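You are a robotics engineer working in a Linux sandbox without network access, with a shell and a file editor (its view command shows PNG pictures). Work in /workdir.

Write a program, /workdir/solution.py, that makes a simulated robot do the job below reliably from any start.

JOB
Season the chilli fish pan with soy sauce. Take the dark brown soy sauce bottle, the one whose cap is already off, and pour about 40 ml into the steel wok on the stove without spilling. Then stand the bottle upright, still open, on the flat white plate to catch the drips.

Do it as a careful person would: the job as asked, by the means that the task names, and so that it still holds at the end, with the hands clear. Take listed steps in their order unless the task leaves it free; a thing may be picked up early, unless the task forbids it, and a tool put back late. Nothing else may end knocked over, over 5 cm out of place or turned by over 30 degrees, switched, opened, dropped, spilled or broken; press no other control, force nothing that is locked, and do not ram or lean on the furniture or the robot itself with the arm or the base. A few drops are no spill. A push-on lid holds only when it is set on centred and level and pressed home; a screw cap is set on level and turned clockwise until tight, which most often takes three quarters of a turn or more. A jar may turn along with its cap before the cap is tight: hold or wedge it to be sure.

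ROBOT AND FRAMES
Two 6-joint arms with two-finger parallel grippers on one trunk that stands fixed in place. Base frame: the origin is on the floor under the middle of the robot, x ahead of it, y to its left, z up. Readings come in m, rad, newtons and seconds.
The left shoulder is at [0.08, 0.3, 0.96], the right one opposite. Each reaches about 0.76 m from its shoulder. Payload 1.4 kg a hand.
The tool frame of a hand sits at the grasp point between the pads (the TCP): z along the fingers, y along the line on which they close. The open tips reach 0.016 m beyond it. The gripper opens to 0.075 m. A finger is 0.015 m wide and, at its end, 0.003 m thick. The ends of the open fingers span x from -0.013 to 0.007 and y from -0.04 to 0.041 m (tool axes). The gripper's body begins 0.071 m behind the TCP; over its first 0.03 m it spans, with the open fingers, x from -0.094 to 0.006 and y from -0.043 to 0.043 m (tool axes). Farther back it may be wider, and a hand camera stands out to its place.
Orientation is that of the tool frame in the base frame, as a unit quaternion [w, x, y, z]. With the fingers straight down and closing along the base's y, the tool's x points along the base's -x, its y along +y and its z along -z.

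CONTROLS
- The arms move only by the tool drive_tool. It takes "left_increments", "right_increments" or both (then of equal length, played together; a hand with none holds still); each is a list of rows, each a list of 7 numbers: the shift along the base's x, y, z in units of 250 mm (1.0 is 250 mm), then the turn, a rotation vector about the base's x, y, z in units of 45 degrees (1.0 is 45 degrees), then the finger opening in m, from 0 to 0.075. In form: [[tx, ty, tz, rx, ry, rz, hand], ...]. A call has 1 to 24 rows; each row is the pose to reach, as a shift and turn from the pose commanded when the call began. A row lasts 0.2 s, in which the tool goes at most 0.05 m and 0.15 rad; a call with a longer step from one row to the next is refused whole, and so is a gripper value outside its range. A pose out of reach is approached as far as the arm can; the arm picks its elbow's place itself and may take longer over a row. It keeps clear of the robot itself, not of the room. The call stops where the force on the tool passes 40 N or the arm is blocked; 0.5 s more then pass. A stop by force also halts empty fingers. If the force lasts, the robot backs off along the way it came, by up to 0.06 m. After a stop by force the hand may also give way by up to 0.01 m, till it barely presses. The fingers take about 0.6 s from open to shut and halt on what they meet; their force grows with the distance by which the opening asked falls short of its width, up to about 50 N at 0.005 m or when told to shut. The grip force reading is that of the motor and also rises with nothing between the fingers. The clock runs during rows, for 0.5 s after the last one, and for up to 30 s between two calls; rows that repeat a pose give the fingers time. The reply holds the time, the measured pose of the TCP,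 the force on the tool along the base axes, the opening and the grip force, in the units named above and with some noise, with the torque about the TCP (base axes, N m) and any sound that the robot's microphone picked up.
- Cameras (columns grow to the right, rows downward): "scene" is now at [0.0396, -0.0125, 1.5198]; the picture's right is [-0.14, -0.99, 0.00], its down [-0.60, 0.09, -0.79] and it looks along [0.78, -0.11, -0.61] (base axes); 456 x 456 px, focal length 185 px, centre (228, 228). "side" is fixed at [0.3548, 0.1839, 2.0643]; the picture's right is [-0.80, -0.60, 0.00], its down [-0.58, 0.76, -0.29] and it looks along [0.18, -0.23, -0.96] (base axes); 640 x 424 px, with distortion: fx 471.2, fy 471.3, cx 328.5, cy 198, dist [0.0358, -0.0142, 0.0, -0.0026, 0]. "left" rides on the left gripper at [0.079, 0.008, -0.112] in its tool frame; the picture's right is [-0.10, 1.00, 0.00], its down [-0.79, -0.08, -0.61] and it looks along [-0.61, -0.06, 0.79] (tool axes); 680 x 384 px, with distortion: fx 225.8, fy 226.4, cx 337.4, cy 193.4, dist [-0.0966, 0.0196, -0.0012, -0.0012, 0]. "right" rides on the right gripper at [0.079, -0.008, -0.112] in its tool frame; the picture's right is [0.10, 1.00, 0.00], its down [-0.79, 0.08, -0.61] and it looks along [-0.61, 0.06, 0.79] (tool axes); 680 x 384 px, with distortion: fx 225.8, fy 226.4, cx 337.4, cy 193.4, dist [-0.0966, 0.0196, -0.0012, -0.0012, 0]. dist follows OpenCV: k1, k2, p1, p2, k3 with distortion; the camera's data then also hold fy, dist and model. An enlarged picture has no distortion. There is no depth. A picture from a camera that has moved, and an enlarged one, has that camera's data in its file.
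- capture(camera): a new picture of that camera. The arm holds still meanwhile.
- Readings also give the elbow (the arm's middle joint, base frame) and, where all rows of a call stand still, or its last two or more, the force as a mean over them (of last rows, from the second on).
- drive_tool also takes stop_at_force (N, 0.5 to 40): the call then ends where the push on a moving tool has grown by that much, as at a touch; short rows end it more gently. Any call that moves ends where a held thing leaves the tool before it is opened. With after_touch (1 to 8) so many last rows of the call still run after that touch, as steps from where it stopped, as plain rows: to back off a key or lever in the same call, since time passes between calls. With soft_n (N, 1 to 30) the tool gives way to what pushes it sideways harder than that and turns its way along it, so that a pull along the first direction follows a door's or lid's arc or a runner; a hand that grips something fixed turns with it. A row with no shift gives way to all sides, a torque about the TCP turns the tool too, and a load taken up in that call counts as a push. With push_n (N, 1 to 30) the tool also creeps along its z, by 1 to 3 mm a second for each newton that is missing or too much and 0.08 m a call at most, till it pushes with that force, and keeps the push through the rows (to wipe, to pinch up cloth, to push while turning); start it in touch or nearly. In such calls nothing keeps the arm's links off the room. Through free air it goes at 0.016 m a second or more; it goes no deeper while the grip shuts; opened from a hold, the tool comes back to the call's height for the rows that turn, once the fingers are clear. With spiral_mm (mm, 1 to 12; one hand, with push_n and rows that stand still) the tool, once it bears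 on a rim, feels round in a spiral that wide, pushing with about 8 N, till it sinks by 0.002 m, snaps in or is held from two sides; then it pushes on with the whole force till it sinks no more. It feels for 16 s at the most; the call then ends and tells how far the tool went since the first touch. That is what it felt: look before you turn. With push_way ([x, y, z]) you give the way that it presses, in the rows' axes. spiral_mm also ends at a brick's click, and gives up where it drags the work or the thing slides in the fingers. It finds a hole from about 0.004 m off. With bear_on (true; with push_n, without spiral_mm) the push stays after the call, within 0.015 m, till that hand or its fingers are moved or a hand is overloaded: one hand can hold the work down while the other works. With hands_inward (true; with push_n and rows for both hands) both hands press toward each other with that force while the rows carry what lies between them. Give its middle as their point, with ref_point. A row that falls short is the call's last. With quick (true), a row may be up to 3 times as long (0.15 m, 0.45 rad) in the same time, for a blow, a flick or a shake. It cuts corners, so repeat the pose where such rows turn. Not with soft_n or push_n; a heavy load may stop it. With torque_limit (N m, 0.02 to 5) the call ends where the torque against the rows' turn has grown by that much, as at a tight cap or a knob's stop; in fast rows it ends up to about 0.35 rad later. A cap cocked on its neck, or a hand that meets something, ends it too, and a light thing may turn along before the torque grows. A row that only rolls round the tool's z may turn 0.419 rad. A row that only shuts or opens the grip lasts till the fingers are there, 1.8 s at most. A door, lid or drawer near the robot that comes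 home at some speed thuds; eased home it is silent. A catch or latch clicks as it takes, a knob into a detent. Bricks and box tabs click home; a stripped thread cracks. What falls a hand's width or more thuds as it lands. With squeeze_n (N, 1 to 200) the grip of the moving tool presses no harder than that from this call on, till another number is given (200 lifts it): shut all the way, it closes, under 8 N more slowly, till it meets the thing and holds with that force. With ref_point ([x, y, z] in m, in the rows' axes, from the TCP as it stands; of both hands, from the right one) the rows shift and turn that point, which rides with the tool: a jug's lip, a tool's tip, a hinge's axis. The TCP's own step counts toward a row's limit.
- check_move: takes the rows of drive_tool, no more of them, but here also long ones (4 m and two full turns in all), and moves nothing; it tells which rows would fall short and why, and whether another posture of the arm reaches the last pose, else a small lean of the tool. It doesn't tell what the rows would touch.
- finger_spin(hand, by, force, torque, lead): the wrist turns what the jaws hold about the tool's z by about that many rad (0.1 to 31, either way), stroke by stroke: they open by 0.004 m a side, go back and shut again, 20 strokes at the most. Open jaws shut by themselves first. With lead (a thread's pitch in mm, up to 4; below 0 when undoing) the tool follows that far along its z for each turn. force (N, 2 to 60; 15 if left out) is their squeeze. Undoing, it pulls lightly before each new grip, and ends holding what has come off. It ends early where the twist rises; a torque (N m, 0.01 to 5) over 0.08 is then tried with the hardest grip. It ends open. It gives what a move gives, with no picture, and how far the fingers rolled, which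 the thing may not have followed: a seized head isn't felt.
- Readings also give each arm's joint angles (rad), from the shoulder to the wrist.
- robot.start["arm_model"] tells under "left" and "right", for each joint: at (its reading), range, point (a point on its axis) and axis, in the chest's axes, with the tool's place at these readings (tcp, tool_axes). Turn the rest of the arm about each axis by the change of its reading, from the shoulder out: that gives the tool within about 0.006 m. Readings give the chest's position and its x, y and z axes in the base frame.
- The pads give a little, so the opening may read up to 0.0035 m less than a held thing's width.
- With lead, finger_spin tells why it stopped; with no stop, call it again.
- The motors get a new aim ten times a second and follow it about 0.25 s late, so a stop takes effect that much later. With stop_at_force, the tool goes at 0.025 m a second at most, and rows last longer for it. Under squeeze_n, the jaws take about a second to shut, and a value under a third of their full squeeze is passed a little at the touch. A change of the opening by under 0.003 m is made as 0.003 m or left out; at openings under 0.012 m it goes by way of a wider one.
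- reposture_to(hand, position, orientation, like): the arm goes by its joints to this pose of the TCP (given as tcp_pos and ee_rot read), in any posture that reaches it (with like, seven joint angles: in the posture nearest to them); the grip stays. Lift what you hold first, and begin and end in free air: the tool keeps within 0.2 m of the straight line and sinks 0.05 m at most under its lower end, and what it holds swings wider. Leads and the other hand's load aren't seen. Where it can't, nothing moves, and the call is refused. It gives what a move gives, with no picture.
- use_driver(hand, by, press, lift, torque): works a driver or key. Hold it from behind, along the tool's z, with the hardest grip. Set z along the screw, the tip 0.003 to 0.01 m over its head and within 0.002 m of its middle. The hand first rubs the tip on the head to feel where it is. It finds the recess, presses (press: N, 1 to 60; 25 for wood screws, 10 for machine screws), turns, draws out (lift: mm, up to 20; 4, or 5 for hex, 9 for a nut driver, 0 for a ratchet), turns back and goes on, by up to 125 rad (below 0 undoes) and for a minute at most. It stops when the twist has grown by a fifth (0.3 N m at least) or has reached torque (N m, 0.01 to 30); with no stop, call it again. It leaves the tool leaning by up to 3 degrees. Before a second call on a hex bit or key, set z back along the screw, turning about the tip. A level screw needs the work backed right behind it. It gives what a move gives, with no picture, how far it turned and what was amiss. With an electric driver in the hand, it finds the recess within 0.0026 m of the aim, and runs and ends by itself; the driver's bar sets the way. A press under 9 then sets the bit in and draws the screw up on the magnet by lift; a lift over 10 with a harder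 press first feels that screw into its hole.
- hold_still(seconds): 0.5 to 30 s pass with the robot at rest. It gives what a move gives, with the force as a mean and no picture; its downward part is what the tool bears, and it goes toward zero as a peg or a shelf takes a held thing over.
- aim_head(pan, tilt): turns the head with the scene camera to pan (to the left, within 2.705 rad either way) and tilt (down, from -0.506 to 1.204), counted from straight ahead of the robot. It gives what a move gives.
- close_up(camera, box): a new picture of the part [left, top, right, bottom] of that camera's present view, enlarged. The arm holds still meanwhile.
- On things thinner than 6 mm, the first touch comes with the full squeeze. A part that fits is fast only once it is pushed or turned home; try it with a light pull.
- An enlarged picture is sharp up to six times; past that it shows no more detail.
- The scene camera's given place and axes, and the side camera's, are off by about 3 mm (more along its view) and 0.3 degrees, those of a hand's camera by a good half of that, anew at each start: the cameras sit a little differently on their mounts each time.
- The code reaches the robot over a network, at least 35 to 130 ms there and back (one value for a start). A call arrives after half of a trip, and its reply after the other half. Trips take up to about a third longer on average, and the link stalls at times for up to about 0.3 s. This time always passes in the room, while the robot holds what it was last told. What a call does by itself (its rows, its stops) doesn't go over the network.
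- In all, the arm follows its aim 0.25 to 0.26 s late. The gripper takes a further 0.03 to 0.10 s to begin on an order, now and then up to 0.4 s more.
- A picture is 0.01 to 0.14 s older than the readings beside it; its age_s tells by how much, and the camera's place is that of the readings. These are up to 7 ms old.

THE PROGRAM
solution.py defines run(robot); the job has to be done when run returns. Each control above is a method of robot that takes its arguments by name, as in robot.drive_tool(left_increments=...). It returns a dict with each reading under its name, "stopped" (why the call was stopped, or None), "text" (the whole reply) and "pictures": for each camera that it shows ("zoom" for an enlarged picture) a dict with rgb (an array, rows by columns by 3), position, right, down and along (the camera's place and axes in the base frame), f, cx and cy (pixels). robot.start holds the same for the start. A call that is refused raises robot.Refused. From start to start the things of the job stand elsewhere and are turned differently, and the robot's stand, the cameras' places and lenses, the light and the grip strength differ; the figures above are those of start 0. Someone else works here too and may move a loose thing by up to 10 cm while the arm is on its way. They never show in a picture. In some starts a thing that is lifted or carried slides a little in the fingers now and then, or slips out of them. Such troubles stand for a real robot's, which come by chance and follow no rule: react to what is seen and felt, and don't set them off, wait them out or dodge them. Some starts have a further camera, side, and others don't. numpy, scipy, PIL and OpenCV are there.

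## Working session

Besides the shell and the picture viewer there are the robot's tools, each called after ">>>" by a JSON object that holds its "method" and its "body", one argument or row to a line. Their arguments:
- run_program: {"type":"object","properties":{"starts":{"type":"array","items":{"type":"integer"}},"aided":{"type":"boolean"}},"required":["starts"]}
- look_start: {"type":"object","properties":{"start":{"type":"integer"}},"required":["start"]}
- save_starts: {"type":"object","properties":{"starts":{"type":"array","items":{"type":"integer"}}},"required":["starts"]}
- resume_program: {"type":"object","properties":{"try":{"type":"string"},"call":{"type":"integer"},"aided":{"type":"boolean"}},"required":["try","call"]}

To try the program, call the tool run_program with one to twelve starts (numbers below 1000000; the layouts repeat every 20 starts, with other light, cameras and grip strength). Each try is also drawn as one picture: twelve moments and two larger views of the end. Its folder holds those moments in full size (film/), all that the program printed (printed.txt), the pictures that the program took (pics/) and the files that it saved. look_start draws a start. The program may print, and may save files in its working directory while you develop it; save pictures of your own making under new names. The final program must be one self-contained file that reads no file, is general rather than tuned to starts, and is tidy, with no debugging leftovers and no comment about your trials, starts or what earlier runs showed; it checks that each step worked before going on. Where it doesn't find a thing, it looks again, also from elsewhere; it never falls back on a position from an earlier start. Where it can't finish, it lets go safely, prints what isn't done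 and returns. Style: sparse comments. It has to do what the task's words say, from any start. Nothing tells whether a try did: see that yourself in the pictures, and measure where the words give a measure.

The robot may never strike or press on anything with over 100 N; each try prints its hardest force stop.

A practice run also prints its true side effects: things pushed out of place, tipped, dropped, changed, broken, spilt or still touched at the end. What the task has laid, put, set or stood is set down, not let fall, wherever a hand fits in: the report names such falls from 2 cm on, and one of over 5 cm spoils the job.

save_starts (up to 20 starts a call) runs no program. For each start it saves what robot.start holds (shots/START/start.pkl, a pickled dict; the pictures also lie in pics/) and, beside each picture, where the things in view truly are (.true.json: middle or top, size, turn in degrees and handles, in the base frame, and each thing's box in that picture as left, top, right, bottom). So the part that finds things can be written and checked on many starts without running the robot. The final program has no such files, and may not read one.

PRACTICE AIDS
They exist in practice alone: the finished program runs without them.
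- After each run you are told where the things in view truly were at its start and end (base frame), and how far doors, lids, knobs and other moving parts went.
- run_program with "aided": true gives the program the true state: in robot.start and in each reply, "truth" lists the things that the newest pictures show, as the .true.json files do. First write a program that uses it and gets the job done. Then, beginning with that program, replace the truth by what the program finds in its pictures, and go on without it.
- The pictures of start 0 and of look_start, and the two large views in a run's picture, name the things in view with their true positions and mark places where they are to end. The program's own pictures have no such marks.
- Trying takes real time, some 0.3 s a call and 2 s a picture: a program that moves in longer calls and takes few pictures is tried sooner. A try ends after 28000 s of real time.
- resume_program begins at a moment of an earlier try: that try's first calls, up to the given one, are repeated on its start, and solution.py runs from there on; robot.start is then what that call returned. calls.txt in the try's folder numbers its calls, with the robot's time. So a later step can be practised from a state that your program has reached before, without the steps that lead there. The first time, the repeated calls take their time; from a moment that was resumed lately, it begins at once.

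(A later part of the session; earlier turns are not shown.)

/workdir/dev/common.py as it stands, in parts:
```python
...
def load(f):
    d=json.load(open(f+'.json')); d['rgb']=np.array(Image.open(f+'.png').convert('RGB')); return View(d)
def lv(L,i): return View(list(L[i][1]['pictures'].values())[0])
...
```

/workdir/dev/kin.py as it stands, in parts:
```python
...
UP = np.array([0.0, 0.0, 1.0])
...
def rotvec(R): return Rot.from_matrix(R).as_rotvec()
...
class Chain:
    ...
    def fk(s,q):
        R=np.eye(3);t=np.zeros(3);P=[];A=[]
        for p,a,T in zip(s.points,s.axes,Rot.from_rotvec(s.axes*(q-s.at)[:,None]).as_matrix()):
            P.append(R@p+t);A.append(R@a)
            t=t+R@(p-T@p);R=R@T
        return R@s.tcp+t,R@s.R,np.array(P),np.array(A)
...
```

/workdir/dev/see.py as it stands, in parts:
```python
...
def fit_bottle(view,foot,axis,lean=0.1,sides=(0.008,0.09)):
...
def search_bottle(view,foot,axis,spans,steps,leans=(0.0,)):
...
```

```bash
cd /workdir; cat > dev/d1.py <<'E'
exec(open('dev/common.py').read()); exec(open('dev/see.py').read())
for run,b,side,s in (('004_start0',[0.402,0.114,0.91],'left',0),('004_start6',[0.502,-0.093,0.91],'right',6)):
    L=pickle.load(open(f'runs/{run}/log.pkl','rb')); st=pickle.load(open(f'shots/{s}/start.pkl','rb')); c=Chain(st,side)
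    obs={}
    for i in (1,4,6,7,20,39,42):
        v=lv(L,i); _,r,p,R,q=L[i]; f,a=np.array(b),UP
        if i>=5: a=R@L[4][3].T@UP; f=p-0.083*a
        C=search_bottle(v,f,a,(0.03,0.035,0.045),(0.005,0.0035,0.0013),(-0.1,-0.033,0.033,0.1))
        f,a,ql=max([fit_bottle(v,c_[1],c_[2]) for c_ in C],key=lambda x:x[2])
        t=[t for t in r['truth'] if t['name']=='soy sauce bottle'][0]
        obs[i]=(q,R.T@(f-p),R.T@a,np.array(t['centre']),t['tilt'],p,R)
        print(i,'model-read',c.fk(q)[0]-p,np.degrees(rotvec(c.fk(q)[1]@R.T)).round(2),'true-fit',t['centre']-f-0.084*a,'axis',a,'tilt',np.degrees(np.arccos(a[2])).round(1),t['tilt'])
    for sig in ([1,1,1,1,1,1],[0.7,1,1,2,2,2],[0.5,0.7,0.7,3,3,3]):
      for use in ((1,),(1,4)):
        def pred(i,d):
            q,f,a,ce,ti,p0,R0=obs[i]; p,R=c.fk(q+d)[:2]; p1,R1=c.fk(q)[:2]; p=p-p1+p0; R=R@R1.T@R0
            return p+R@(f+0.084*a)-ce,R@a
        res=lambda d: np.r_[d/np.radians(sig),np.concatenate([np.r_[pred(i,d)[0]/[0.004,0.004,0.002],pred(i,d)[1][:2]/0.012] for i in use])]
        d=least_squares(res,np.zeros(6)).x
        print(sig,use,np.degrees(d).round(1),'pour err',pred(20,d)[0],'tilt %.1f'%np.degrees(np.arccos(pred(20,d)[1][2])),obs[20][4],'lift',pred(6,d)[0],'set',pred(42,d)[0])
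E
python dev/d1.py
```

```text
1 model-read [-0.0002  0.0001 -0.    ] [-0.03 -0.   -0.06] true-fit [ 0.0058  0.0066 -0.0314] axis [-0.0788  0.0657  0.9947] tilt 5.9 0
4 model-read [ 0.0002 -0.0002  0.    ] [ 0.05  0.02 -0.04] true-fit [ 0.008   0.0056 -0.024 ] axis [-0.0594  0.0533  0.9968] tilt 4.6 0
6 model-read [0.0002 0.0004 0.0006] [-0.    0.01  0.01] true-fit [ 0.0059  0.0064 -0.0234] axis [-0.0168  0.0234  0.9996] tilt 1.7 3
7 model-read [-0.     -0.0001  0.0008] [ 0.02 -0.05  0.07] true-fit [ 0.013   0.0061 -0.0272] axis [-0.4941 -0.829   0.2619] tilt 74.8 76
20 model-read [0.0002 0.0004 0.0007] [-0.07 -0.14  0.04] true-fit [ 0.0136  0.0055 -0.0269] axis [-0.5163 -0.8535  0.0703] tilt 86.0 87
39 model-read [ 0.0006  0.0005 -0.0005] [ 0.   -0.03  0.12] true-fit [ 0.0135  0.0056 -0.0271] axis [-0.4943 -0.8333  0.2478] tilt 75.7 77
42 model-read [0.0002 0.0006 0.0001] [0.02 0.01 0.1 ] true-fit [ 0.0085  0.0049 -0.0221] axis [ 0.0454 -0.0226  0.9987] tilt 2.9 8
[1, 1, 1, 1, 1, 1] (1,) [-0.6  2.4  1.1  1.3  0.7 -0.6] pour err [-0.0028 -0.0019 -0.012 ] tilt 86.7 87 lift [-0.0025 -0.0012 -0.0042] set [-0.0096  0.0025 -0.0043]
[1, 1, 1, 1, 1, 1] (1, 4) [-0.8  2.6  0.6  1.3  0.7 -0.7] pour err [-0.0016 -0.0005 -0.0115] tilt 86.8 87 lift [-0.0008 -0.0009 -0.0026] set [-0.0075  0.0026 -0.0028]
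[0.7, 1, 1, 2, 2, 2] (1,) [-0.2  2.2  0.7  2.3  1.4 -0.5] pour err [-0.0062 -0.0033 -0.0095] tilt 86.7 87 lift [-0.0046 -0.0009 -0.0029] set [-0.0106  0.0022 -0.0032]
[0.7, 1, 1, 2, 2, 2] (1, 4) [-0.4  2.5  0.3  2.   1.4 -0.5] pour err [-0.0044 -0.0021 -0.0102] tilt 86.7 87 lift [-0.0022 -0.0009 -0.0018] set [-0.0082  0.0022 -0.0022]
[0.5, 0.7, 0.7, 3, 3, 3] (1,) [-0.1  1.4  0.6  3.4  1.8 -0.4] pour err [-0.0099 -0.0023 -0.0038] tilt 86.7 87 lift [-0.0081  0.0008 -0.0008] set [-0.0127  0.0031 -0.0012]
[0.5, 0.7, 0.7, 3, 3, 3] (1, 4) [-0.2  1.9  0.4  2.6  1.9 -0.3] pour err [-0.0077 -0.0019 -0.0061] tilt 86.6 87 lift [-0.005   0.0003 -0.0007] set [-0.0102  0.0029 -0.0012]
1 model-read [-0.0002  0.0005 -0.0001] [0.07 0.03 0.06] true-fit [-0.     -0.005  -0.0111] axis [-0.0184 -0.0421  0.9989] tilt 2.6 0
4 model-read [0.0003 0.0005 0.0008] [ 0.02 -0.09  0.  ] true-fit [ 0.001  -0.0042 -0.0093] axis [-0.0269 -0.0507  0.9984] tilt 3.3 0
6 model-read [-0.0001  0.0004  0.0002] [-0.03 -0.02 -0.01] true-fit [ 0.0009 -0.006  -0.0095] axis [ 0.0267 -0.0062  0.9996] tilt 1.6 4
7 model-read [ 0.0004 -0.     -0.0007] [0.03 0.13 0.02] true-fit [ 0.0016 -0.0033 -0.0063] axis [0.5972 0.7489 0.2871] tilt 73.3 75
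20 model-read [ 0.0003  0.0002 -0.0003] [0.   0.07 0.01] true-fit [ 0.0028 -0.0031 -0.0051] axis [0.6141 0.7841 0.0895] tilt 84.9 86
39 model-read [0.0001 0.0007 0.0005] [ 0.01 -0.09  0.05] true-fit [ 0.0019 -0.0032 -0.0055] axis [0.5997 0.753  0.2707] tilt 74.3 76
42 model-read [0.     0.0001 0.0002] [-0.03  0.01 -0.06] true-fit [ 0.0011 -0.0038 -0.0096] axis [-0.0508 -0.0432  0.9978] tilt 3.8 1
[1, 1, 1, 1, 1, 1] (1,) [-0.2  0.6  0.4  0.6  0.5 -1.1] pour err [-0.0037  0.0007 -0.0034] tilt 85.9 86 lift [-0.0005  0.0023 -0.0003] set [-0.0017 -0.0004 -0.0002]
[1, 1, 1, 1, 1, 1] (1, 4) [-0.1  0.6  0.1  1.1  0.6 -1.4] pour err [-0.0037  0.0006 -0.0029] tilt 86.2 86 lift [-0.0006  0.0019 -0.    ] set [-0.0014 -0.0006 -0.0002]
[0.7, 1, 1, 2, 2, 2] (1,) [-0.   0.5  0.2  1.1  0.7 -1.4] pour err [-0.004   0.0014 -0.0026] tilt 86.3 86 lift [-0.0013  0.0021  0.0004] set [-0.002  -0.0003  0.0003]
[0.7, 1, 1, 2, 2, 2] (1, 4) [-0.1  0.6 -0.2  1.6  0.7 -1.6] pour err [-0.0039  0.001  -0.0023] tilt 86.5 86 lift [-0.0013  0.0017  0.0005] set [-0.0015 -0.0005  0.0002]
[0.5, 0.7, 0.7, 3, 3, 3] (1,) [-0.   0.3  0.1  1.4  0.8 -1.5] pour err [-0.0046  0.0019 -0.0021] tilt 86.3 86 lift [-0.0022  0.0017  0.001 ] set [-0.0025 -0.0005  0.0008]
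[0.5, 0.7, 0.7, 3, 3, 3] (1, 4) [-0.   0.4 -0.1  1.8  0.8 -1.6] pour err [-0.0045  0.0016 -0.0021] tilt 86.5 86 lift [-0.002   0.0014  0.0008] set [-0.0021 -0.0007  0.0005]
```

```bash
mkdir -p /workdir/src; cd /workdir; cat > src/a_base.py <<'E'
"""Pour about 40 ml of soy sauce into the wok, then stand the open bottle on the white plate."""
import cv2
import numpy as np
from scipy.ndimage import gaussian_filter1d, grey_opening, maximum_filter, maximum_filter1d, uniform_filter1d
from scipy.optimize import brentq, least_squares
from scipy.spatial.transform import Rotation

UP = np.array([0.0, 0.0, 1.0])
DOSE_ML = 40.0

# Sizes and heights of the things, in m; heights on the bottle count from its foot.
COUNTER = 0.91
PLATE_R, PLATE_TOP, PLATE_FLOOR = 0.099, 0.929, 0.916
WOK_R, WOK_TOP, WOK_HANDLES = 0.149, 1.129, 0.195
BOTTLE_R, BOTTLE_H, MOUTH_R = 0.026, 0.168, 0.0116
STRIPES = np.array([0.031, 0.0895])
BORE = ([0.002, 0.095, 0.103, 0.118, 0.133, 0.145, BOTTLE_H],
        [0.0247, 0.0247, 0.0237, 0.0192, 0.0147, MOUTH_R, MOUTH_R])
SAUCE_R = 0.0218

GRIP_H, GRIP_PITCH, STAND_OFF = 0.075, np.radians(21), 0.085
OPEN, TRAVEL_Z, PARK_R = 0.075, 1.17, 0.25

# Balls (x, y, z, radius) that outline the hand, its camera and the wrist, in tool axes.
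HAND = np.array(
    [[x, y, z, 0.003] for x in (-0.094, -0.044, 0.006) for y in (-0.043, 0.043) for z in (-0.071, -0.11)]
    + [[x, y, z, 0.003] for x, z in ((-0.003, 0.014), (-0.05, -0.03), (0.006, -0.03)) for y in (-0.04, 0.04)]
    + [[0.079, 0, -0.117, 0.02], [0.03, 0, -0.125, 0.012], [-0.1, 0, -0.1, 0.018],
       [-0.044, 0, -0.135, 0.036], [-0.044, 0, -0.17, 0.042]])


class Failed(Exception):
    """The job can't go on."""


class Slipped(Exception):
    """The bottle has left the fingers."""


# ---------------------------------------------------------------- geometry

def norm(v):
    return np.linalg.norm(v, axis=-1)


def unit(v):
    v = np.asarray(v, float)
    return v / norm(v)[..., None]


def rot(v):
    return Rotation.from_rotvec(v).as_matrix()


def rotvec(R):
    return Rotation.from_matrix(R).as_rotvec()


def heading(angle):
    return np.stack([np.cos(angle), np.sin(angle), np.zeros_like(angle)], -1)


def at_height(p, z):
    return np.array([p[0], p[1], z])


def angle_between(a, b):
    return np.arccos(np.clip(a @ b, -1, 1))


def segment_distance(points, a, b):
    t = np.clip((points - a) @ (b - a) / ((b - a) @ (b - a)), 0, 1)
    return norm(points - a - t[..., None] * (b - a))


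def side_grip(azimuth):
    """Tool axes for taking an upright bottle from the side."""
    z = heading(azimuth) * np.cos(GRIP_PITCH) - UP * np.sin(GRIP_PITCH)
    y = np.cross(UP, heading(azimuth))
    return np.column_stack([np.cross(y, z), y, z])


# ---------------------------------------------------------------- pictures

class View:
    """A picture with its camera."""

    def __init__(self, picture):
        self.img = np.asarray(picture["rgb"], np.float32)
        self.size = np.array(self.img.shape[1::-1])
        self.pos = np.array(picture["position"], float)
        self.axes = Rotation.from_matrix(np.column_stack([picture[k] for k in ("right", "down", "along")])).as_matrix()
        self.f = np.array([picture["f"], picture.get("fy", picture["f"])])
        self.c = np.array([picture["cx"], picture["cy"]]) - 0.5
        self.dist = picture.get("dist")

    def project(self, points):
        d = (np.asarray(points) - self.pos) @ self.axes
        n = d[..., :2] / np.maximum(d[..., 2:], 1e-3)
        if self.dist is not None:
            k1, k2, p1, p2, k3 = self.dist
            x, y = n[..., 0], n[..., 1]
            r2 = np.minimum(x * x + y * y, 4.0)
            k = 1 + r2 * (k1 + r2 * (k2 + r2 * k3))
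            n = np.stack([x * k + 2 * p1 * x * y + p2 * (r2 + 2 * x * x),
                          y * k + 2 * p2 * x * y + p1 * (r2 + 2 * y * y)], -1)
        return n * self.f + self.c

    def rays(self, uv):
        n = (uv - self.c) / self.f
        if self.dist is not None:
            n = cv2.undistortPoints(n[:, None], np.eye(3), np.asarray(self.dist, float))[:, 0]
        return unit(np.c_[n, np.ones(len(n))] @ self.axes.T)

    def inside(self, uv, margin=1):
        return ((uv > margin) & (uv < self.size - 1 - margin)).all(-1)

    def log_gray(self, blur=0.0):
        gray = self.img.mean(2)
        return np.log((cv2.GaussianBlur(gray, (0, 0), blur) if blur else gray) + 8)


def sample(img, uv):
    n = uv.size // 2
    grid = np.zeros((-(-n // 1000) * 1000, 2), np.float32)
    grid[:n] = uv.reshape(-1, 2)
    out = cv2.remap(img, grid.reshape(-1, 1000, 2), None, cv2.INTER_LINEAR, borderMode=cv2.BORDER_REPLICATE)
    return out.reshape((-1,) + img.shape[2:])[:n].reshape(uv.shape[:-1] + img.shape[2:])


def lattice(centre, directions, spans, steps):
    ticks = [np.arange(-span, span + 1e-6, step) for span, step in zip(spans, steps)]
    return centre + np.stack(np.meshgrid(*ticks, indexing="ij"), -1) @ np.array(directions)


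def workspace(z, step):
    return lattice([0.52, 0.0, z], np.eye(3)[:2], (0.38, 0.85), (step, step))


def peaks(grid, score, size, count):
    """The best local maxima, as (score, point)."""
    found = np.flatnonzero(score == maximum_filter(score, size))
    found = found[np.argsort(-score.ravel()[found])[:count]]
    return list(zip(score.ravel()[found], grid.reshape(-1, 3)[found]))


E
cat > src/b_see.py <<'E'
# ---------------------------------------------------------------- plate and wok

def ring(count):
    return heading(np.arange(count) * 2 * np.pi / count)


def disc_guesses(view, radius, z):
    gray, grid = view.log_gray(0.7), workspace(z, 0.008)

    def at(r):
        return sample(gray, view.project(grid[:, :, None] + r * ring(32)))

    edge = np.clip(at(radius - 0.008) - at(radius + 0.012), -0.3, 0.7).mean(-1)
    score = edge + 0.3 * at(0.5 * radius).mean(-1)
    return [p for _, p in peaks(grid, np.where(view.inside(view.project(grid), 5), score, -9), 9, 4)]


def fit_disc(view, guess, radius, span):
    """Centre of a bright level rim near the guess, and the share of it that is seen."""
    gray, spokes = view.log_gray(0.8), ring(120)
    grid = lattice(guess, np.eye(3)[:2], (span, span), (0.003, 0.003))
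    inner, outer = (sample(gray, view.project(grid[:, :, None] + (radius + d) * spokes[::3])) for d in (-0.004, 0.005))
    centre = peaks(grid, np.clip(inner - outer, -0.2, 0.5).mean(-1), 3, 1)[0][1]
    for reach in (6, 3):
        uv = view.project(centre + radius * spokes)
        normal = unit(np.roll(uv, -1, 0) - np.roll(uv, 1, 0))[:, ::-1] * [1, -1]
        normal *= np.sign(((uv - uv.mean(0)) * normal).sum(1))[:, None]
        shifts = np.arange(-reach, reach + 0.1, 0.25)
        drop = np.subtract(*(sample(gray, uv[:, None] + (shifts + d)[:, None] * normal[:, None]) for d in (-1.5, 1.5)))
        seen = (drop.max(1) > 0.25) & view.inside(uv, 3)
        edge = uv + shifts[drop.argmax(1), None] * normal

        def miss(c):
            return ((view.project(c + radius * spokes) - edge) * normal).sum(1)[seen]

        centre = least_squares(lambda c: np.r_[miss(c), (c[2] - guess[2]) / 0.003], centre,
                               loss="cauchy", x_scale=0.01).x
    return centre, np.sum(np.abs(miss(centre)) < 1.2) / len(spokes)


def skimmer_points(wok, way, reach):
    """Points on the skimmer that leans in the wok, by their distance from the wok's middle."""
    reach = np.asarray(reach)[:, None]
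    return wok + reach * heading(way)[..., None, :] + (0.484 * reach - 0.07) * UP


def find_skimmer(view, wok):
    """The way that the skimmer's handle points, and how clearly it shows."""
    gray, ways = view.log_gray(0.8), np.radians(np.arange(-180, 180, 1.0))
    shifts = np.arange(-0.04, 0.04, 0.001)
    line = skimmer_points(wok, ways, np.linspace(0.05, 0.23, 28))
    uv = view.project(line[:, None] + shifts[:, None, None] * heading(ways + np.pi / 2)[:, None, None])
    strips = sample(gray, uv)
    step = np.abs(strips[:, 3:] - strips[:, :-3]) * view.inside(uv[:, 3:])
    edge = np.minimum(step, 0.25).mean(-1)
    other = maximum_filter1d(edge, 15, axis=1)
    score = np.minimum(edge[:, :-16], other[:, 16:]).max(1)
    return ways[score.argmax()], score.max()


# ---------------------------------------------------------------- bottle

def facing(view, feet, axis):
    """Directions across the bottle, toward the camera and sideways, and the camera's distance."""
    out = view.pos - feet
    out = out - (out @ axis)[..., None] * axis
    return unit(out), np.cross(axis, unit(out)), norm(out)


def on_label(view, feet, axis, angles, heights, radius=BOTTLE_R):
    """Pixels of the bottle's wall, by height and by angle from the side that faces the camera."""
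    front, side, _ = facing(view, feet, axis)
    a = np.radians(angles)[:, None]
    wall = feet[..., None, :] + radius * (np.cos(a) * front[..., None, :] + np.sin(a) * side[..., None, :])
    return view.project(wall[..., None, :, :] + np.asarray(heights)[:, None, None] * axis)


def bottle_guesses(view):
    """Places where a beige label stands between darker things."""
    r, g, b = np.log(cv2.GaussianBlur(view.img, (0, 0), 0.6) + 8).transpose(2, 0, 1)
    features, grid = np.dstack([(r + g + b) / 3, g - b - 0.5 * (r - g)]), workspace(COUNTER, 0.005)

    def at(*where):
        return sample(features, on_label(view, grid, UP, *where)).mean((2, 3))

    rest = [at([-25, 25], [0.012]), at([-25, 25], [0.108]), *(at([a], [0.045, 0.075], 0.04) for a in (-90, 90))]
    lead = at([-45, -15, 15, 45], [0.042, 0.06, 0.08]) - np.array(rest)
    score = np.clip(lead[..., 0], -0.2, 0.6).mean(0) + 2 * np.clip(lead[..., 1], -0.1, 0.15).mean(0)
    return [p for _, p in peaks(grid, np.where(view.inside(view.project(grid + 0.06 * UP), 5), score, -9), 11, 6)]


def stripe_score(view, gray, feet, axis):
    heights = STRIPES[[0, 0, 0, 1, 1, 1]] + [-0.0022, 0, 0.0032, -0.0032, 0, 0.0022]
    uv = on_label(view, feet, axis, [-52, -27, 0, 27, 52], heights)
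    v = np.moveaxis(sample(gray, uv), -2, 0)
    low, high = (np.clip(np.minimum(v[rim] + 0.15, v[label]) - v[stripe], -0.2, 0.5).mean(-1)
                 for rim, stripe, label in ((0, 1, 2), (5, 4, 3)))
    return (low + high + np.minimum(low, high)) * view.inside(uv[..., [1, 4], 2, :]).all(-1)


def stripe_pixels(view, gray, foot, axis, reach):
    """Rows of (column, row, height on the bottle) along the label's two dark stripes."""
    angles, shifts, found = np.linspace(-64, 64, 21), np.arange(-reach, reach, 0.0001), []
    for height in STRIPES:
        uv = [on_label(view, foot, axis, angles, height + shifts + d) for d in (-0.002, -0.0008, 0, 0.0008, 0.002)]
        v = sample(gray, np.array(uv))
        dip = np.minimum(v[0], v[4]) - v[1:4].mean(0)
        best = uv[2][gaussian_filter1d(dip, 3, axis=0).argmax(0), np.arange(len(angles))]
        found += [(*p, height) for p in best[(dip.max(0) > 0.15) & view.inside(best)]]
    return np.array(found).reshape(-1, 3)


def outline_pixels(view, soft, foot, axis, reach):
    front, side, distance = facing(view, foot, axis)
    heights, shifts, found = np.linspace(0.008, 0.09, 24), np.arange(-reach, reach, 0.0001), []
    radii = np.where(heights < STRIPES[0] - 0.003, BOTTLE_R - 0.0005, BOTTLE_R)
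    for sign in (-1, 1):
        out = BOTTLE_R / distance * front + sign * np.sqrt(1 - (BOTTLE_R / distance) ** 2) * side
        points = foot + heights[:, None, None] * axis + (radii[:, None] + shifts)[..., None] * out
        step = norm(np.subtract(*(sample(soft, view.project(points + d * out)) for d in (-0.0005, 0.0005))))
        step = gaussian_filter1d(step, 0.8, axis=0) * np.exp(-0.3 * (shifts / reach) ** 2)
        best = np.c_[view.project(points[np.arange(len(heights)), step.argmax(1)]), radii]
        found.append(best[(step.max(1) > 0.6) & view.inside(best[:, :2])])
    return np.vstack(found)


def fit_bottle(view, foot, axis, lean):
    """Refine a bottle's foot and axis on its stripes and outline; also gives the share of them that fits."""
    gray, soft = view.log_gray(), cv2.GaussianBlur(np.sqrt(view.img), (0, 0), 0.6)
    across, x = np.array(facing(view, foot, axis)[:2]), np.zeros(5)

    def pose(x):
        return foot + x[:3] - 0.06 * x[3:] @ across, unit(axis + x[3:] @ across)

    for reach in (0.005, 0.0025, 0.0012):
        arcs = stripe_pixels(view, gray, *pose(x), min(reach, 0.003))
        sides = outline_pixels(view, soft, *pose(x), reach)
        if len(arcs) < 10:
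            return foot, axis, 0.0
        rays, n = view.rays(np.vstack([arcs, sides])[:, :2]), len(arcs)

        def miss(x):
            f, a = pose(x)
            height, climb = (view.pos - f) @ a, rays @ a
            origin, flat = view.pos - f - height * a, rays - climb[:, None] * a
            nearest = -(flat @ origin) / norm(flat) ** 2
            radius = norm(origin + nearest[:, None] * flat)
            hit = nearest - np.sqrt(np.maximum(BOTTLE_R ** 2 - radius ** 2, 1e-7)) / norm(flat)
            return 1000 * np.r_[(height + climb * hit)[:n] - arcs[:, 2], radius[n:] - sides[:, 2]]

        x = least_squares(lambda x: np.r_[miss(x), x[:3] / 0.1, 0.2 * x[3:] / lean], x, loss="cauchy",
                          f_scale=200 * reach, x_scale=[0.01] * 3 + [0.1] * 2, max_nfev=25).x
    good = np.abs(miss(x)) < 0.5
    return *pose(x), min(good[:n].sum() / 42, good[n:].sum() / 32)


def find_bottle(view, foot, axis, spans, steps, leans=(0.0,), lean=0.1):
    """Foot and axis of the bottle within the spans (toward the camera, sideways, along it), or None."""
    gray, (front, side, _) = view.log_gray(), facing(view, foot, axis)
    grid, starts = lattice(foot, [front, side, axis], spans, steps), []
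    for slope in leans:
        feet, a = grid - 0.06 * slope * side, unit(axis + slope * side)
        starts += [(*peak, a) for peak in peaks(feet, np.array([stripe_score(view, gray, f, a) for f in feet]), 5, 2)]
    starts.sort(key=lambda start: -start[0])
    *pose, share = max((fit_bottle(view, f, a, lean) for _, f, a in starts[:3]), key=lambda fit: fit[2])
    return pose if share > 0.6 else None


E
cat > dev/t3.py <<'E'
for f in ('a_base','b_see'): exec(open(f'src/{f}.py').read())
import json,time,glob
from PIL import Image
np.set_printoptions(precision=4,suppress=True,linewidth=170)
def load(f):
    d=json.load(open(f+'.json')); d['rgb']=np.array(Image.open(f+'.png').convert('RGB')); return View(d)
def truth(s): return {t['name']:t for c in ('scene','side') for t in json.load(open(f'shots/{s}/pics/000_{c}.true.json'))['things']}
if __name__=='__main__':
  for s in (1,2,3):
    T=truth(s); w=at_height(T['steel kadai']['centre'],WOK_TOP); p=at_height(T['serving plate']['centre'],PLATE_TOP); b=at_height(T['soy sauce bottle']['centre'],COUNTER)
    t=time.time(); v=load(f'runs/002_start{s}/pics/003_zoom'); c,q=fit_disc(v,w+[0.03,-0.02,0],WOK_R,0.06); way,sc=find_skimmer(v,c)
    print(s,'wok',c-w,q,np.degrees(way),sc,time.time()-t)
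    t=time.time(); v=load(f'runs/002_start{s}/pics/004_zoom'); c,q=fit_disc(v,p+[0.03,-0.02,0],PLATE_R,0.12); print(' plate',c-p,q,time.time()-t)
    t=time.time(); v=load(f'runs/002_start{s}/pics/001_zoom'); r=find_bottle(v,b+[0.03,-0.02,0],UP,(0.11,0.11,0),(0.001,0.002,1),lean=0.005); print(' bottle',r and (r[0]-b,r[1]),time.time()-t)
  for s in range(20):
    T=truth(s); v=load(f'shots/{s}/pics/000_scene'); t=time.time()
    w=at_height(T['steel kadai']['centre'],WOK_TOP); p=at_height(T['serving plate']['centre'],PLATE_TOP); b=at_height(T['soy sauce bottle']['centre'],COUNTER)
    print(s,'b',norm(bottle_guesses(v)-b).round(2),'w',norm(disc_guesses(v,WOK_R,WOK_TOP)-w).round(2),'p',norm(disc_guesses(v,PLATE_R,PLATE_TOP)-p).round(2),'%.1f'%(time.time()-t))
E
python dev/t3.py
```

```text
1 wok [-0.0101  0.002  -0.0105] 0.7833333333333333 -132.0 0.17736201 0.16321372985839844
 plate [-0.0096 -0.0015  0.0072] 0.975 0.048087358474731445
 bottle (array([-0.0011,  0.0034, -0.0046]), array([ 0.0018, -0.0005,  1.    ])) 0.1470165252685547
2 wok [-0.0063  0.0056 -0.0077] 0.8833333333333333 -132.0 0.20988226 0.09391617774963379
 plate [-0.012   0.0035  0.0104] 0.9833333333333333 0.04672122001647949
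 bottle (array([-0.0056,  0.0043,  0.0027]), array([-0.0015,  0.001 ,  1.    ])) 0.1430356502532959
3 wok [-0.0075  0.0012 -0.0084] 0.6916666666666667 -130.0 0.19850494 0.08979678153991699
 plate [-0.0083 -0.0022  0.0102] 0.9666666666666667 0.04137277603149414
 bottle (array([-0.0009,  0.0006,  0.0032]), array([-0.0058, -0.0066,  1.    ])) 0.10770559310913086
0 b [0.   0.72 0.45 0.19 0.55 0.78] w [0.02 0.51 0.5  0.54] p [0.01 0.63 0.61 0.41] 0.3
1 b [0.71 0.01 0.73 0.71 0.62 0.41] w [0.03 0.51 0.48 0.48] p [0.   0.54 0.8  1.04] 0.3
2 b [0.01 0.8  0.82 0.79 0.37 0.84] w [0.02 0.56 0.49 0.49] p [0.01 0.57 0.67 1.03] 0.3
3 b [0.   0.77 0.68 0.68 0.4  0.33] w [0.02 0.55 0.52 0.5 ] p [0.   0.72 0.62 0.98] 0.4
4 b [0.   0.71 0.75 0.31 0.74 0.43] w [0.01 0.51 0.52 0.48] p [0.   0.78 0.55 1.05] 0.3
5 b [0.   0.71 0.52 0.77 0.73 0.34] w [0.02 0.53 0.51 0.48] p [0.   0.59 0.74 0.99] 0.3
6 b [0.   0.25 0.31 0.73 0.38 0.36] w [0.08 0.01 0.35 0.32] p [0.01 0.44 0.36 0.43] 0.3
7 b [0.01 0.87 0.88 0.54 0.5  0.44] w [0.3  0.02 0.35 0.49] p [0.01 0.52 0.6  0.41] 0.3
8 b [0.   0.83 0.85 0.7  0.36 0.74] w [0.02 0.55 0.5  0.51] p [0.01 0.58 0.7  1.02] 0.3
9 b [0.01 0.71 0.62 0.7  0.47 0.74] w [0.02 0.53 0.5  0.53] p [0.   0.57 0.81 1.01] 0.4
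10 b [0.01 0.72 0.46 0.5  0.7  0.38] w [0.02 0.53 0.51 0.5 ] p [0.01 0.78 0.56 1.01] 0.3
11 b [0.01 0.81 0.66 0.84 0.39 0.37] w [0.02 0.55 0.06 0.52] p [0.01 0.8  0.54 1.06] 0.3
12 b [0.   0.42 0.86 0.55 0.36 0.56] w [0.3  0.33 0.29 0.29] p [0.   0.5  0.6  0.55] 0.4
13 b [0.01 0.65 0.74 0.42 0.61 0.29] w [0.02 0.52 0.51 0.55] p [0.01 0.68 0.59 0.99] 0.3
14 b [0.01 0.81 0.36 0.72 0.54 0.37] w [0.02 0.55 0.51 0.52] p [0.01 0.51 0.81 1.08] 0.3
15 b [0.   0.72 0.76 0.36 0.38 0.23] w [0.02 0.53 0.52 0.52] p [0.   0.75 0.6  0.99] 0.3
16 b [0.   0.77 0.43 0.52 0.35 0.55] w [0.02 0.32 0.33 0.4 ] p [0.01 0.6  0.61 0.56] 0.3
17 b [0.79 0.19 0.48 0.15 0.38 0.61] w [0.02 0.34 0.31 0.06] p [0.01 0.22 0.55 0.51] 0.4
18 b [0.01 0.75 0.76 0.79 0.39 0.61] w [0.   0.55 0.52 0.51] p [0.02 0.79 0.55 1.06] 0.4
19 b [0.   0.77 0.68 0.4  0.33 0.77] w [0.02 0.5  0.51 0.47] p [0.01 0.74 0.55 1.06] 0.4
```

```bash
cd /workdir; cat > dev/t4.py <<'E'
exec(open('dev/t3.py').read().split("if __name__")[0])
ims=[]
for s in (17,1,6,7,12,16,0,3):
    T=truth(s); view=load(f'shots/{s}/pics/000_scene'); bt=at_height(T['soy sauce bottle']['centre'],COUNTER)
    r, g, b = np.log(cv2.GaussianBlur(view.img, (0, 0), 0.6) + 8).transpose(2, 0, 1)
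    features=np.dstack([(r + g + b) / 3, g - b - 0.5 * (r - g)])
    for grid in (bt,bottle_guesses(view)[0]):
        at=lambda *w: sample(features, on_label(view, grid, UP, *w)).mean((0,1))
        rest = [at([-25, 25], [0.012]), at([-25, 25], [0.108]), *(at([a], [0.045, 0.075], 0.04) for a in (-90, 90))]
        lead = at([-45, -15, 15, 45], [0.042, 0.06, 0.08]) - np.array(rest)
        print(s,grid,lead[:,0].round(2),lead[:,1].round(2))
    u,v=view.project(bt+0.07*UP).astype(int); ims.append(cv2.resize(view.img[v-30:v+30,u-25:u+25].astype(np.uint8),None,fx=4,fy=4,interpolation=cv2.INTER_CUBIC))
cv2.imwrite('dev/s.png',np.hstack(ims)[:,:,::-1])
E
python dev/t4.py
```

```text
17 [ 0.465 -0.095  0.91 ] [0.94 1.14 0.13 0.43] [ 0.08 -0.06  0.12  0.09]
17 [ 0.145 -0.815  0.91 ] [0.75 0.71 0.61 0.86] [ 0.07  0.11 -0.03  0.03]
1 [0.424 0.162 0.91 ] [1.27 0.93 0.35 0.37] [0.03 0.07 0.14 0.13]
1 [ 0.605 -0.52   0.91 ] [0.84 0.56 0.62 0.84] [ 0.08  0.09 -0.    0.09]
6 [ 0.502 -0.093  0.91 ] [0.63 1.06 0.25 0.57] [ 0.11 -0.09  0.13  0.11]
6 [ 0.505 -0.09   0.91 ] [0.89 1.08 0.3  0.57] [ 0.08 -0.06  0.12  0.1 ]
7 [ 0.562 -0.039  0.91 ] [0.53 0.95 0.17 0.44] [ 0.09 -0.1   0.11  0.09]
7 [ 0.57  -0.035  0.91 ] [1.32 0.74 0.3  0.47] [ 0.08 -0.07  0.12  0.09]
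12 [ 0.537 -0.042  0.91 ] [1.14 0.93 0.25 0.47] [ 0.08 -0.03  0.11  0.1 ]
12 [ 0.535 -0.04   0.91 ] [1.04 1.05 0.27 0.47] [ 0.09 -0.03  0.11  0.09]
16 [ 0.564 -0.063  0.91 ] [0.75 0.99 0.27 0.39] [ 0.1  -0.05  0.14  0.11]
16 [ 0.565 -0.065  0.91 ] [0.86 1.02 0.26 0.42] [ 0.09 -0.03  0.15  0.1 ]
0 [0.402 0.114 0.91 ] [0.52 1.02 0.2  0.67] [ 0.13 -0.05  0.15  0.13]
0 [0.405 0.115 0.91 ] [0.87 1.05 0.26 0.65] [0.08 0.06 0.15 0.14]
3 [0.386 0.211 0.91 ] [0.97 1.11 0.43 0.48] [0.07 0.01 0.12 0.12]
3 [0.385 0.21  0.91 ] [0.85 1.1  0.42 0.46] [0.09 0.   0.12 0.12]
```

View /workdir/dev/s.png

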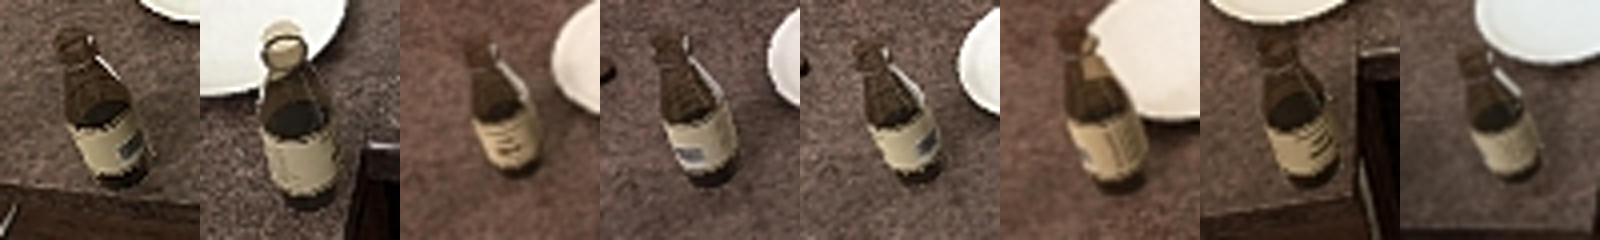

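```bash
cd /workdir; python - <<'E'
s=open('src/b_see.py').read()
old=s[s.index("    score = np.clip(lead[..., 0], -0.2, 0.6)"):s.index("    return [p for _, p in peaks(grid, np.where(view.inside(view.project(grid + 0.06")]
new="""    brighter = np.clip(lead[:2, ..., 0], -1, 0.9).sum(0) + np.clip(lead[2:, ..., 0], 0, 0.25).sum(0)
    score = brighter + 6 * np.clip(lead[[0, 2, 3], ..., 1], -0.1, 0.12).sum(0)
"""
s=s.replace(old,new)
s=s.replace("""    return centre, np.sum(np.abs(miss(centre)) < 1.2) / len(spokes)
""","""    share = np.sum(np.abs(miss(centre)) < 1.2) / len(spokes) * (abs(centre[2] - guess[2]) < 0.025)
    return view.pos + (centre - view.pos) * (guess[2] - view.pos[2]) / (centre[2] - view.pos[2]), share
""").replace("np.arange(-0.04, 0.04, 0.001)","np.arange(-0.025, 0.025, 0.001)")
open('src/b_see.py','w').write(s)
s=open('src/a_base.py').read()
s=s.replace("0.099, 0.929, 0.916","0.1, 0.929, 0.916").replace("0.149, 1.129, 0.195","0.149, 1.127, 0.195")
open('src/a_base.py','w').write(s)
E
python dev/t3.py | cut -c1-100
```

```text
1 wok [-0.0233  0.0033  0.    ] 0.7916666666666666 -134.0 0.17414285 0.09539437294006348
 plate [-0.003   0.0017  0.    ] 0.975 0.04513835906982422
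 bottle (array([-0.0011,  0.0034, -0.0046]), array([ 0.0018, -0.0005,  1.    ])) 0.1543264389038086
2 wok [-0.0155  0.0077  0.    ] 0.875 -132.0 0.21445177 0.0791020393371582
 plate [-0.0024  0.0061  0.    ] 0.9833333333333333 0.0473790168762207
 bottle (array([-0.0056,  0.0043,  0.0027]), array([-0.0015,  0.001 ,  1.    ])) 0.13665103912353516
3 wok [-0.018   0.0021  0.    ] 0.6583333333333333 -130.0 0.19536267 0.07013106346130371
 plate [0.0018 0.0013 0.    ] 0.95 0.04894232749938965
 bottle (array([-0.0009,  0.0006,  0.0032]), array([-0.0058, -0.0066,  1.    ])) 0.10707664489746094
0 b [0.   0.73 0.49 0.71 0.3  0.28] w [0.02 0.5  0.51 0.54] p [0.01 0.63 0.61 0.41] 0.4
1 b [0.01 0.7  0.69 0.3  0.69 0.53] w [0.02 0.52 0.48 0.49] p [0.   0.54 0.8  1.04] 0.3
2 b [0.01 0.8  0.8  0.62 0.33 0.63] w [0.01 0.56 0.07 0.49] p [0.01 0.57 0.67 1.03] 0.4
3 b [0.   0.69 0.76 0.68 0.62 0.35] w [0.02 0.55 0.52 0.51] p [0.   0.72 0.62 0.98] 0.4
4 b [0.   0.73 0.7  0.56 0.34 0.53] w [0.01 0.52 0.52 0.05] p [0.   0.78 0.55 1.05] 0.4
5 b [0.   0.71 0.7  0.51 0.55 0.59] w [0.02 0.53 0.51 0.52] p [0.   0.59 0.74 0.99] 0.4
6 b [0.   0.3  0.35 0.36 0.28 0.75] w [0.08 0.01 0.36 0.32] p [0.01 0.44 0.36 0.43] 0.3
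7 b [0.   0.88 0.55 0.33 0.81 0.44] w [0.3  0.36 0.02 0.31] p [0.01 0.51 0.6  0.41] 0.4
8 b [0.   0.84 0.67 0.8  0.67 0.59] w [0.01 0.5  0.55 0.51] p [0.01 0.72 0.58 1.02] 0.3
9 b [0.01 0.7  0.71 0.61 0.75 0.7 ] w [0.02 0.53 0.53 0.53] p [0.   0.57 0.81 1.01] 0.3
10 b [0.01 0.71 0.71 0.39 0.64 0.52] w [0.02 0.53 0.51 0.51] p [0.01 0.78 0.55 1.01] 0.4
11 b [0.   0.61 0.8  0.78 0.35 0.66] w [0.02 0.55 0.06 0.52] p [0.01 0.8  0.54 1.06] 0.3
12 b [0.   0.55 0.42 0.87 0.86 0.34] w [0.3  0.33 0.02 0.3 ] p [0.   0.5  0.6  0.55] 0.3
13 b [0.01 0.68 0.72 0.32 0.52 0.48] w [0.01 0.52 0.52 0.56] p [0.01 0.68 0.59 1.  ] 0.3
14 b [0.   0.62 0.8  0.33 0.66 0.37] w [0.01 0.54 0.51 0.52] p [0.01 0.52 0.81 1.08] 0.3
15 b [0.   0.7  0.51 0.69 0.61 0.8 ] w [0.01 0.54 0.53 0.53] p [0.   0.75 0.6  1.01] 0.3
16 b [0.   0.52 0.3  0.2  0.75 0.36] w [0.02 0.32 0.34 0.4 ] p [0.01 0.6  0.61 0.55] 0.4
17 b [0.   0.77 0.38 0.61 0.72 0.19] w [0.01 0.34 0.31 0.34] p [0.01 0.22 0.54 0.51] 0.3
18 b [0.01 0.74 0.39 0.61 0.75 0.3 ] w [0.   0.54 0.52 0.52] p [0.02 0.79 0.55 1.06] 0.3
19 b [0.   0.84 0.67 0.76 0.35 0.42] w [0.01 0.5  0.51 0.31] p [0.01 0.76 0.55 1.06] 0.3
```

```bash
cd /workdir; cat > dev/t4.py <<'E'
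exec(open('dev/t3.py').read().split("if __name__")[0])
ims=[]
for s in (1,2,3):
    T=truth(s); w=at_height(T['steel kadai']['centre'],WOK_TOP); print(T['steel kadai'])
    v=load(f'runs/002_start{s}/pics/003_zoom'); c,q=fit_disc(v,w+[0.03,-0.02,0],WOK_R,0.06)
    k=2;im=cv2.resize(v.img.astype(np.uint8),None,fx=k,fy=k,interpolation=cv2.INTER_CUBIC)
    for P,col in ((w+0.149*ring(60),(0,255,0)),(c+0.149*ring(60),(255,0,0)),(skimmer_points(w,np.radians(-141.),np.linspace(0,.25,10)),(0,0,255))):
        for p in v.project(P): cv2.circle(im,tuple(int(x) for x in ((p+.5)*k-.5)*16),24,col,-1,cv2.LINE_AA,4)
    ims.append(im[200:700,60:])
cv2.imwrite('dev/s.png',np.hstack(ims[:2])[:,:,::-1])
E
python dev/t4.py
```

```text
{'name': 'steel kadai', 'centre': [0.672, -0.06, 1.076], 'size': [0.385, 0.298, 0.11], 'yaw': -89.0, 'tilt': 0, 'foot_top_z': [1.021, 1.131], 'handles': [[0.676, -0.241, 1.124], [0.668, 0.121, 1.124]], 'box': [280, 28, 475, 175]}
{'name': 'steel kadai', 'centre': [0.672, -0.16, 1.076], 'size': [0.385, 0.298, 0.11], 'yaw': -89.0, 'tilt': 0, 'foot_top_z': [1.021, 1.131], 'handles': [[0.676, -0.341, 1.124], [0.668, 0.021, 1.124]], 'box': [133, 79, 290, 257]}
{'name': 'steel kadai', 'centre': [0.672, -0.06, 1.076], 'size': [0.385, 0.298, 0.11], 'yaw': -89.0, 'tilt': 0, 'foot_top_z': [1.021, 1.131], 'handles': [[0.676, -0.241, 1.124], [0.668, 0.121, 1.124]], 'box': [263, 53, 421, 173]}
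```

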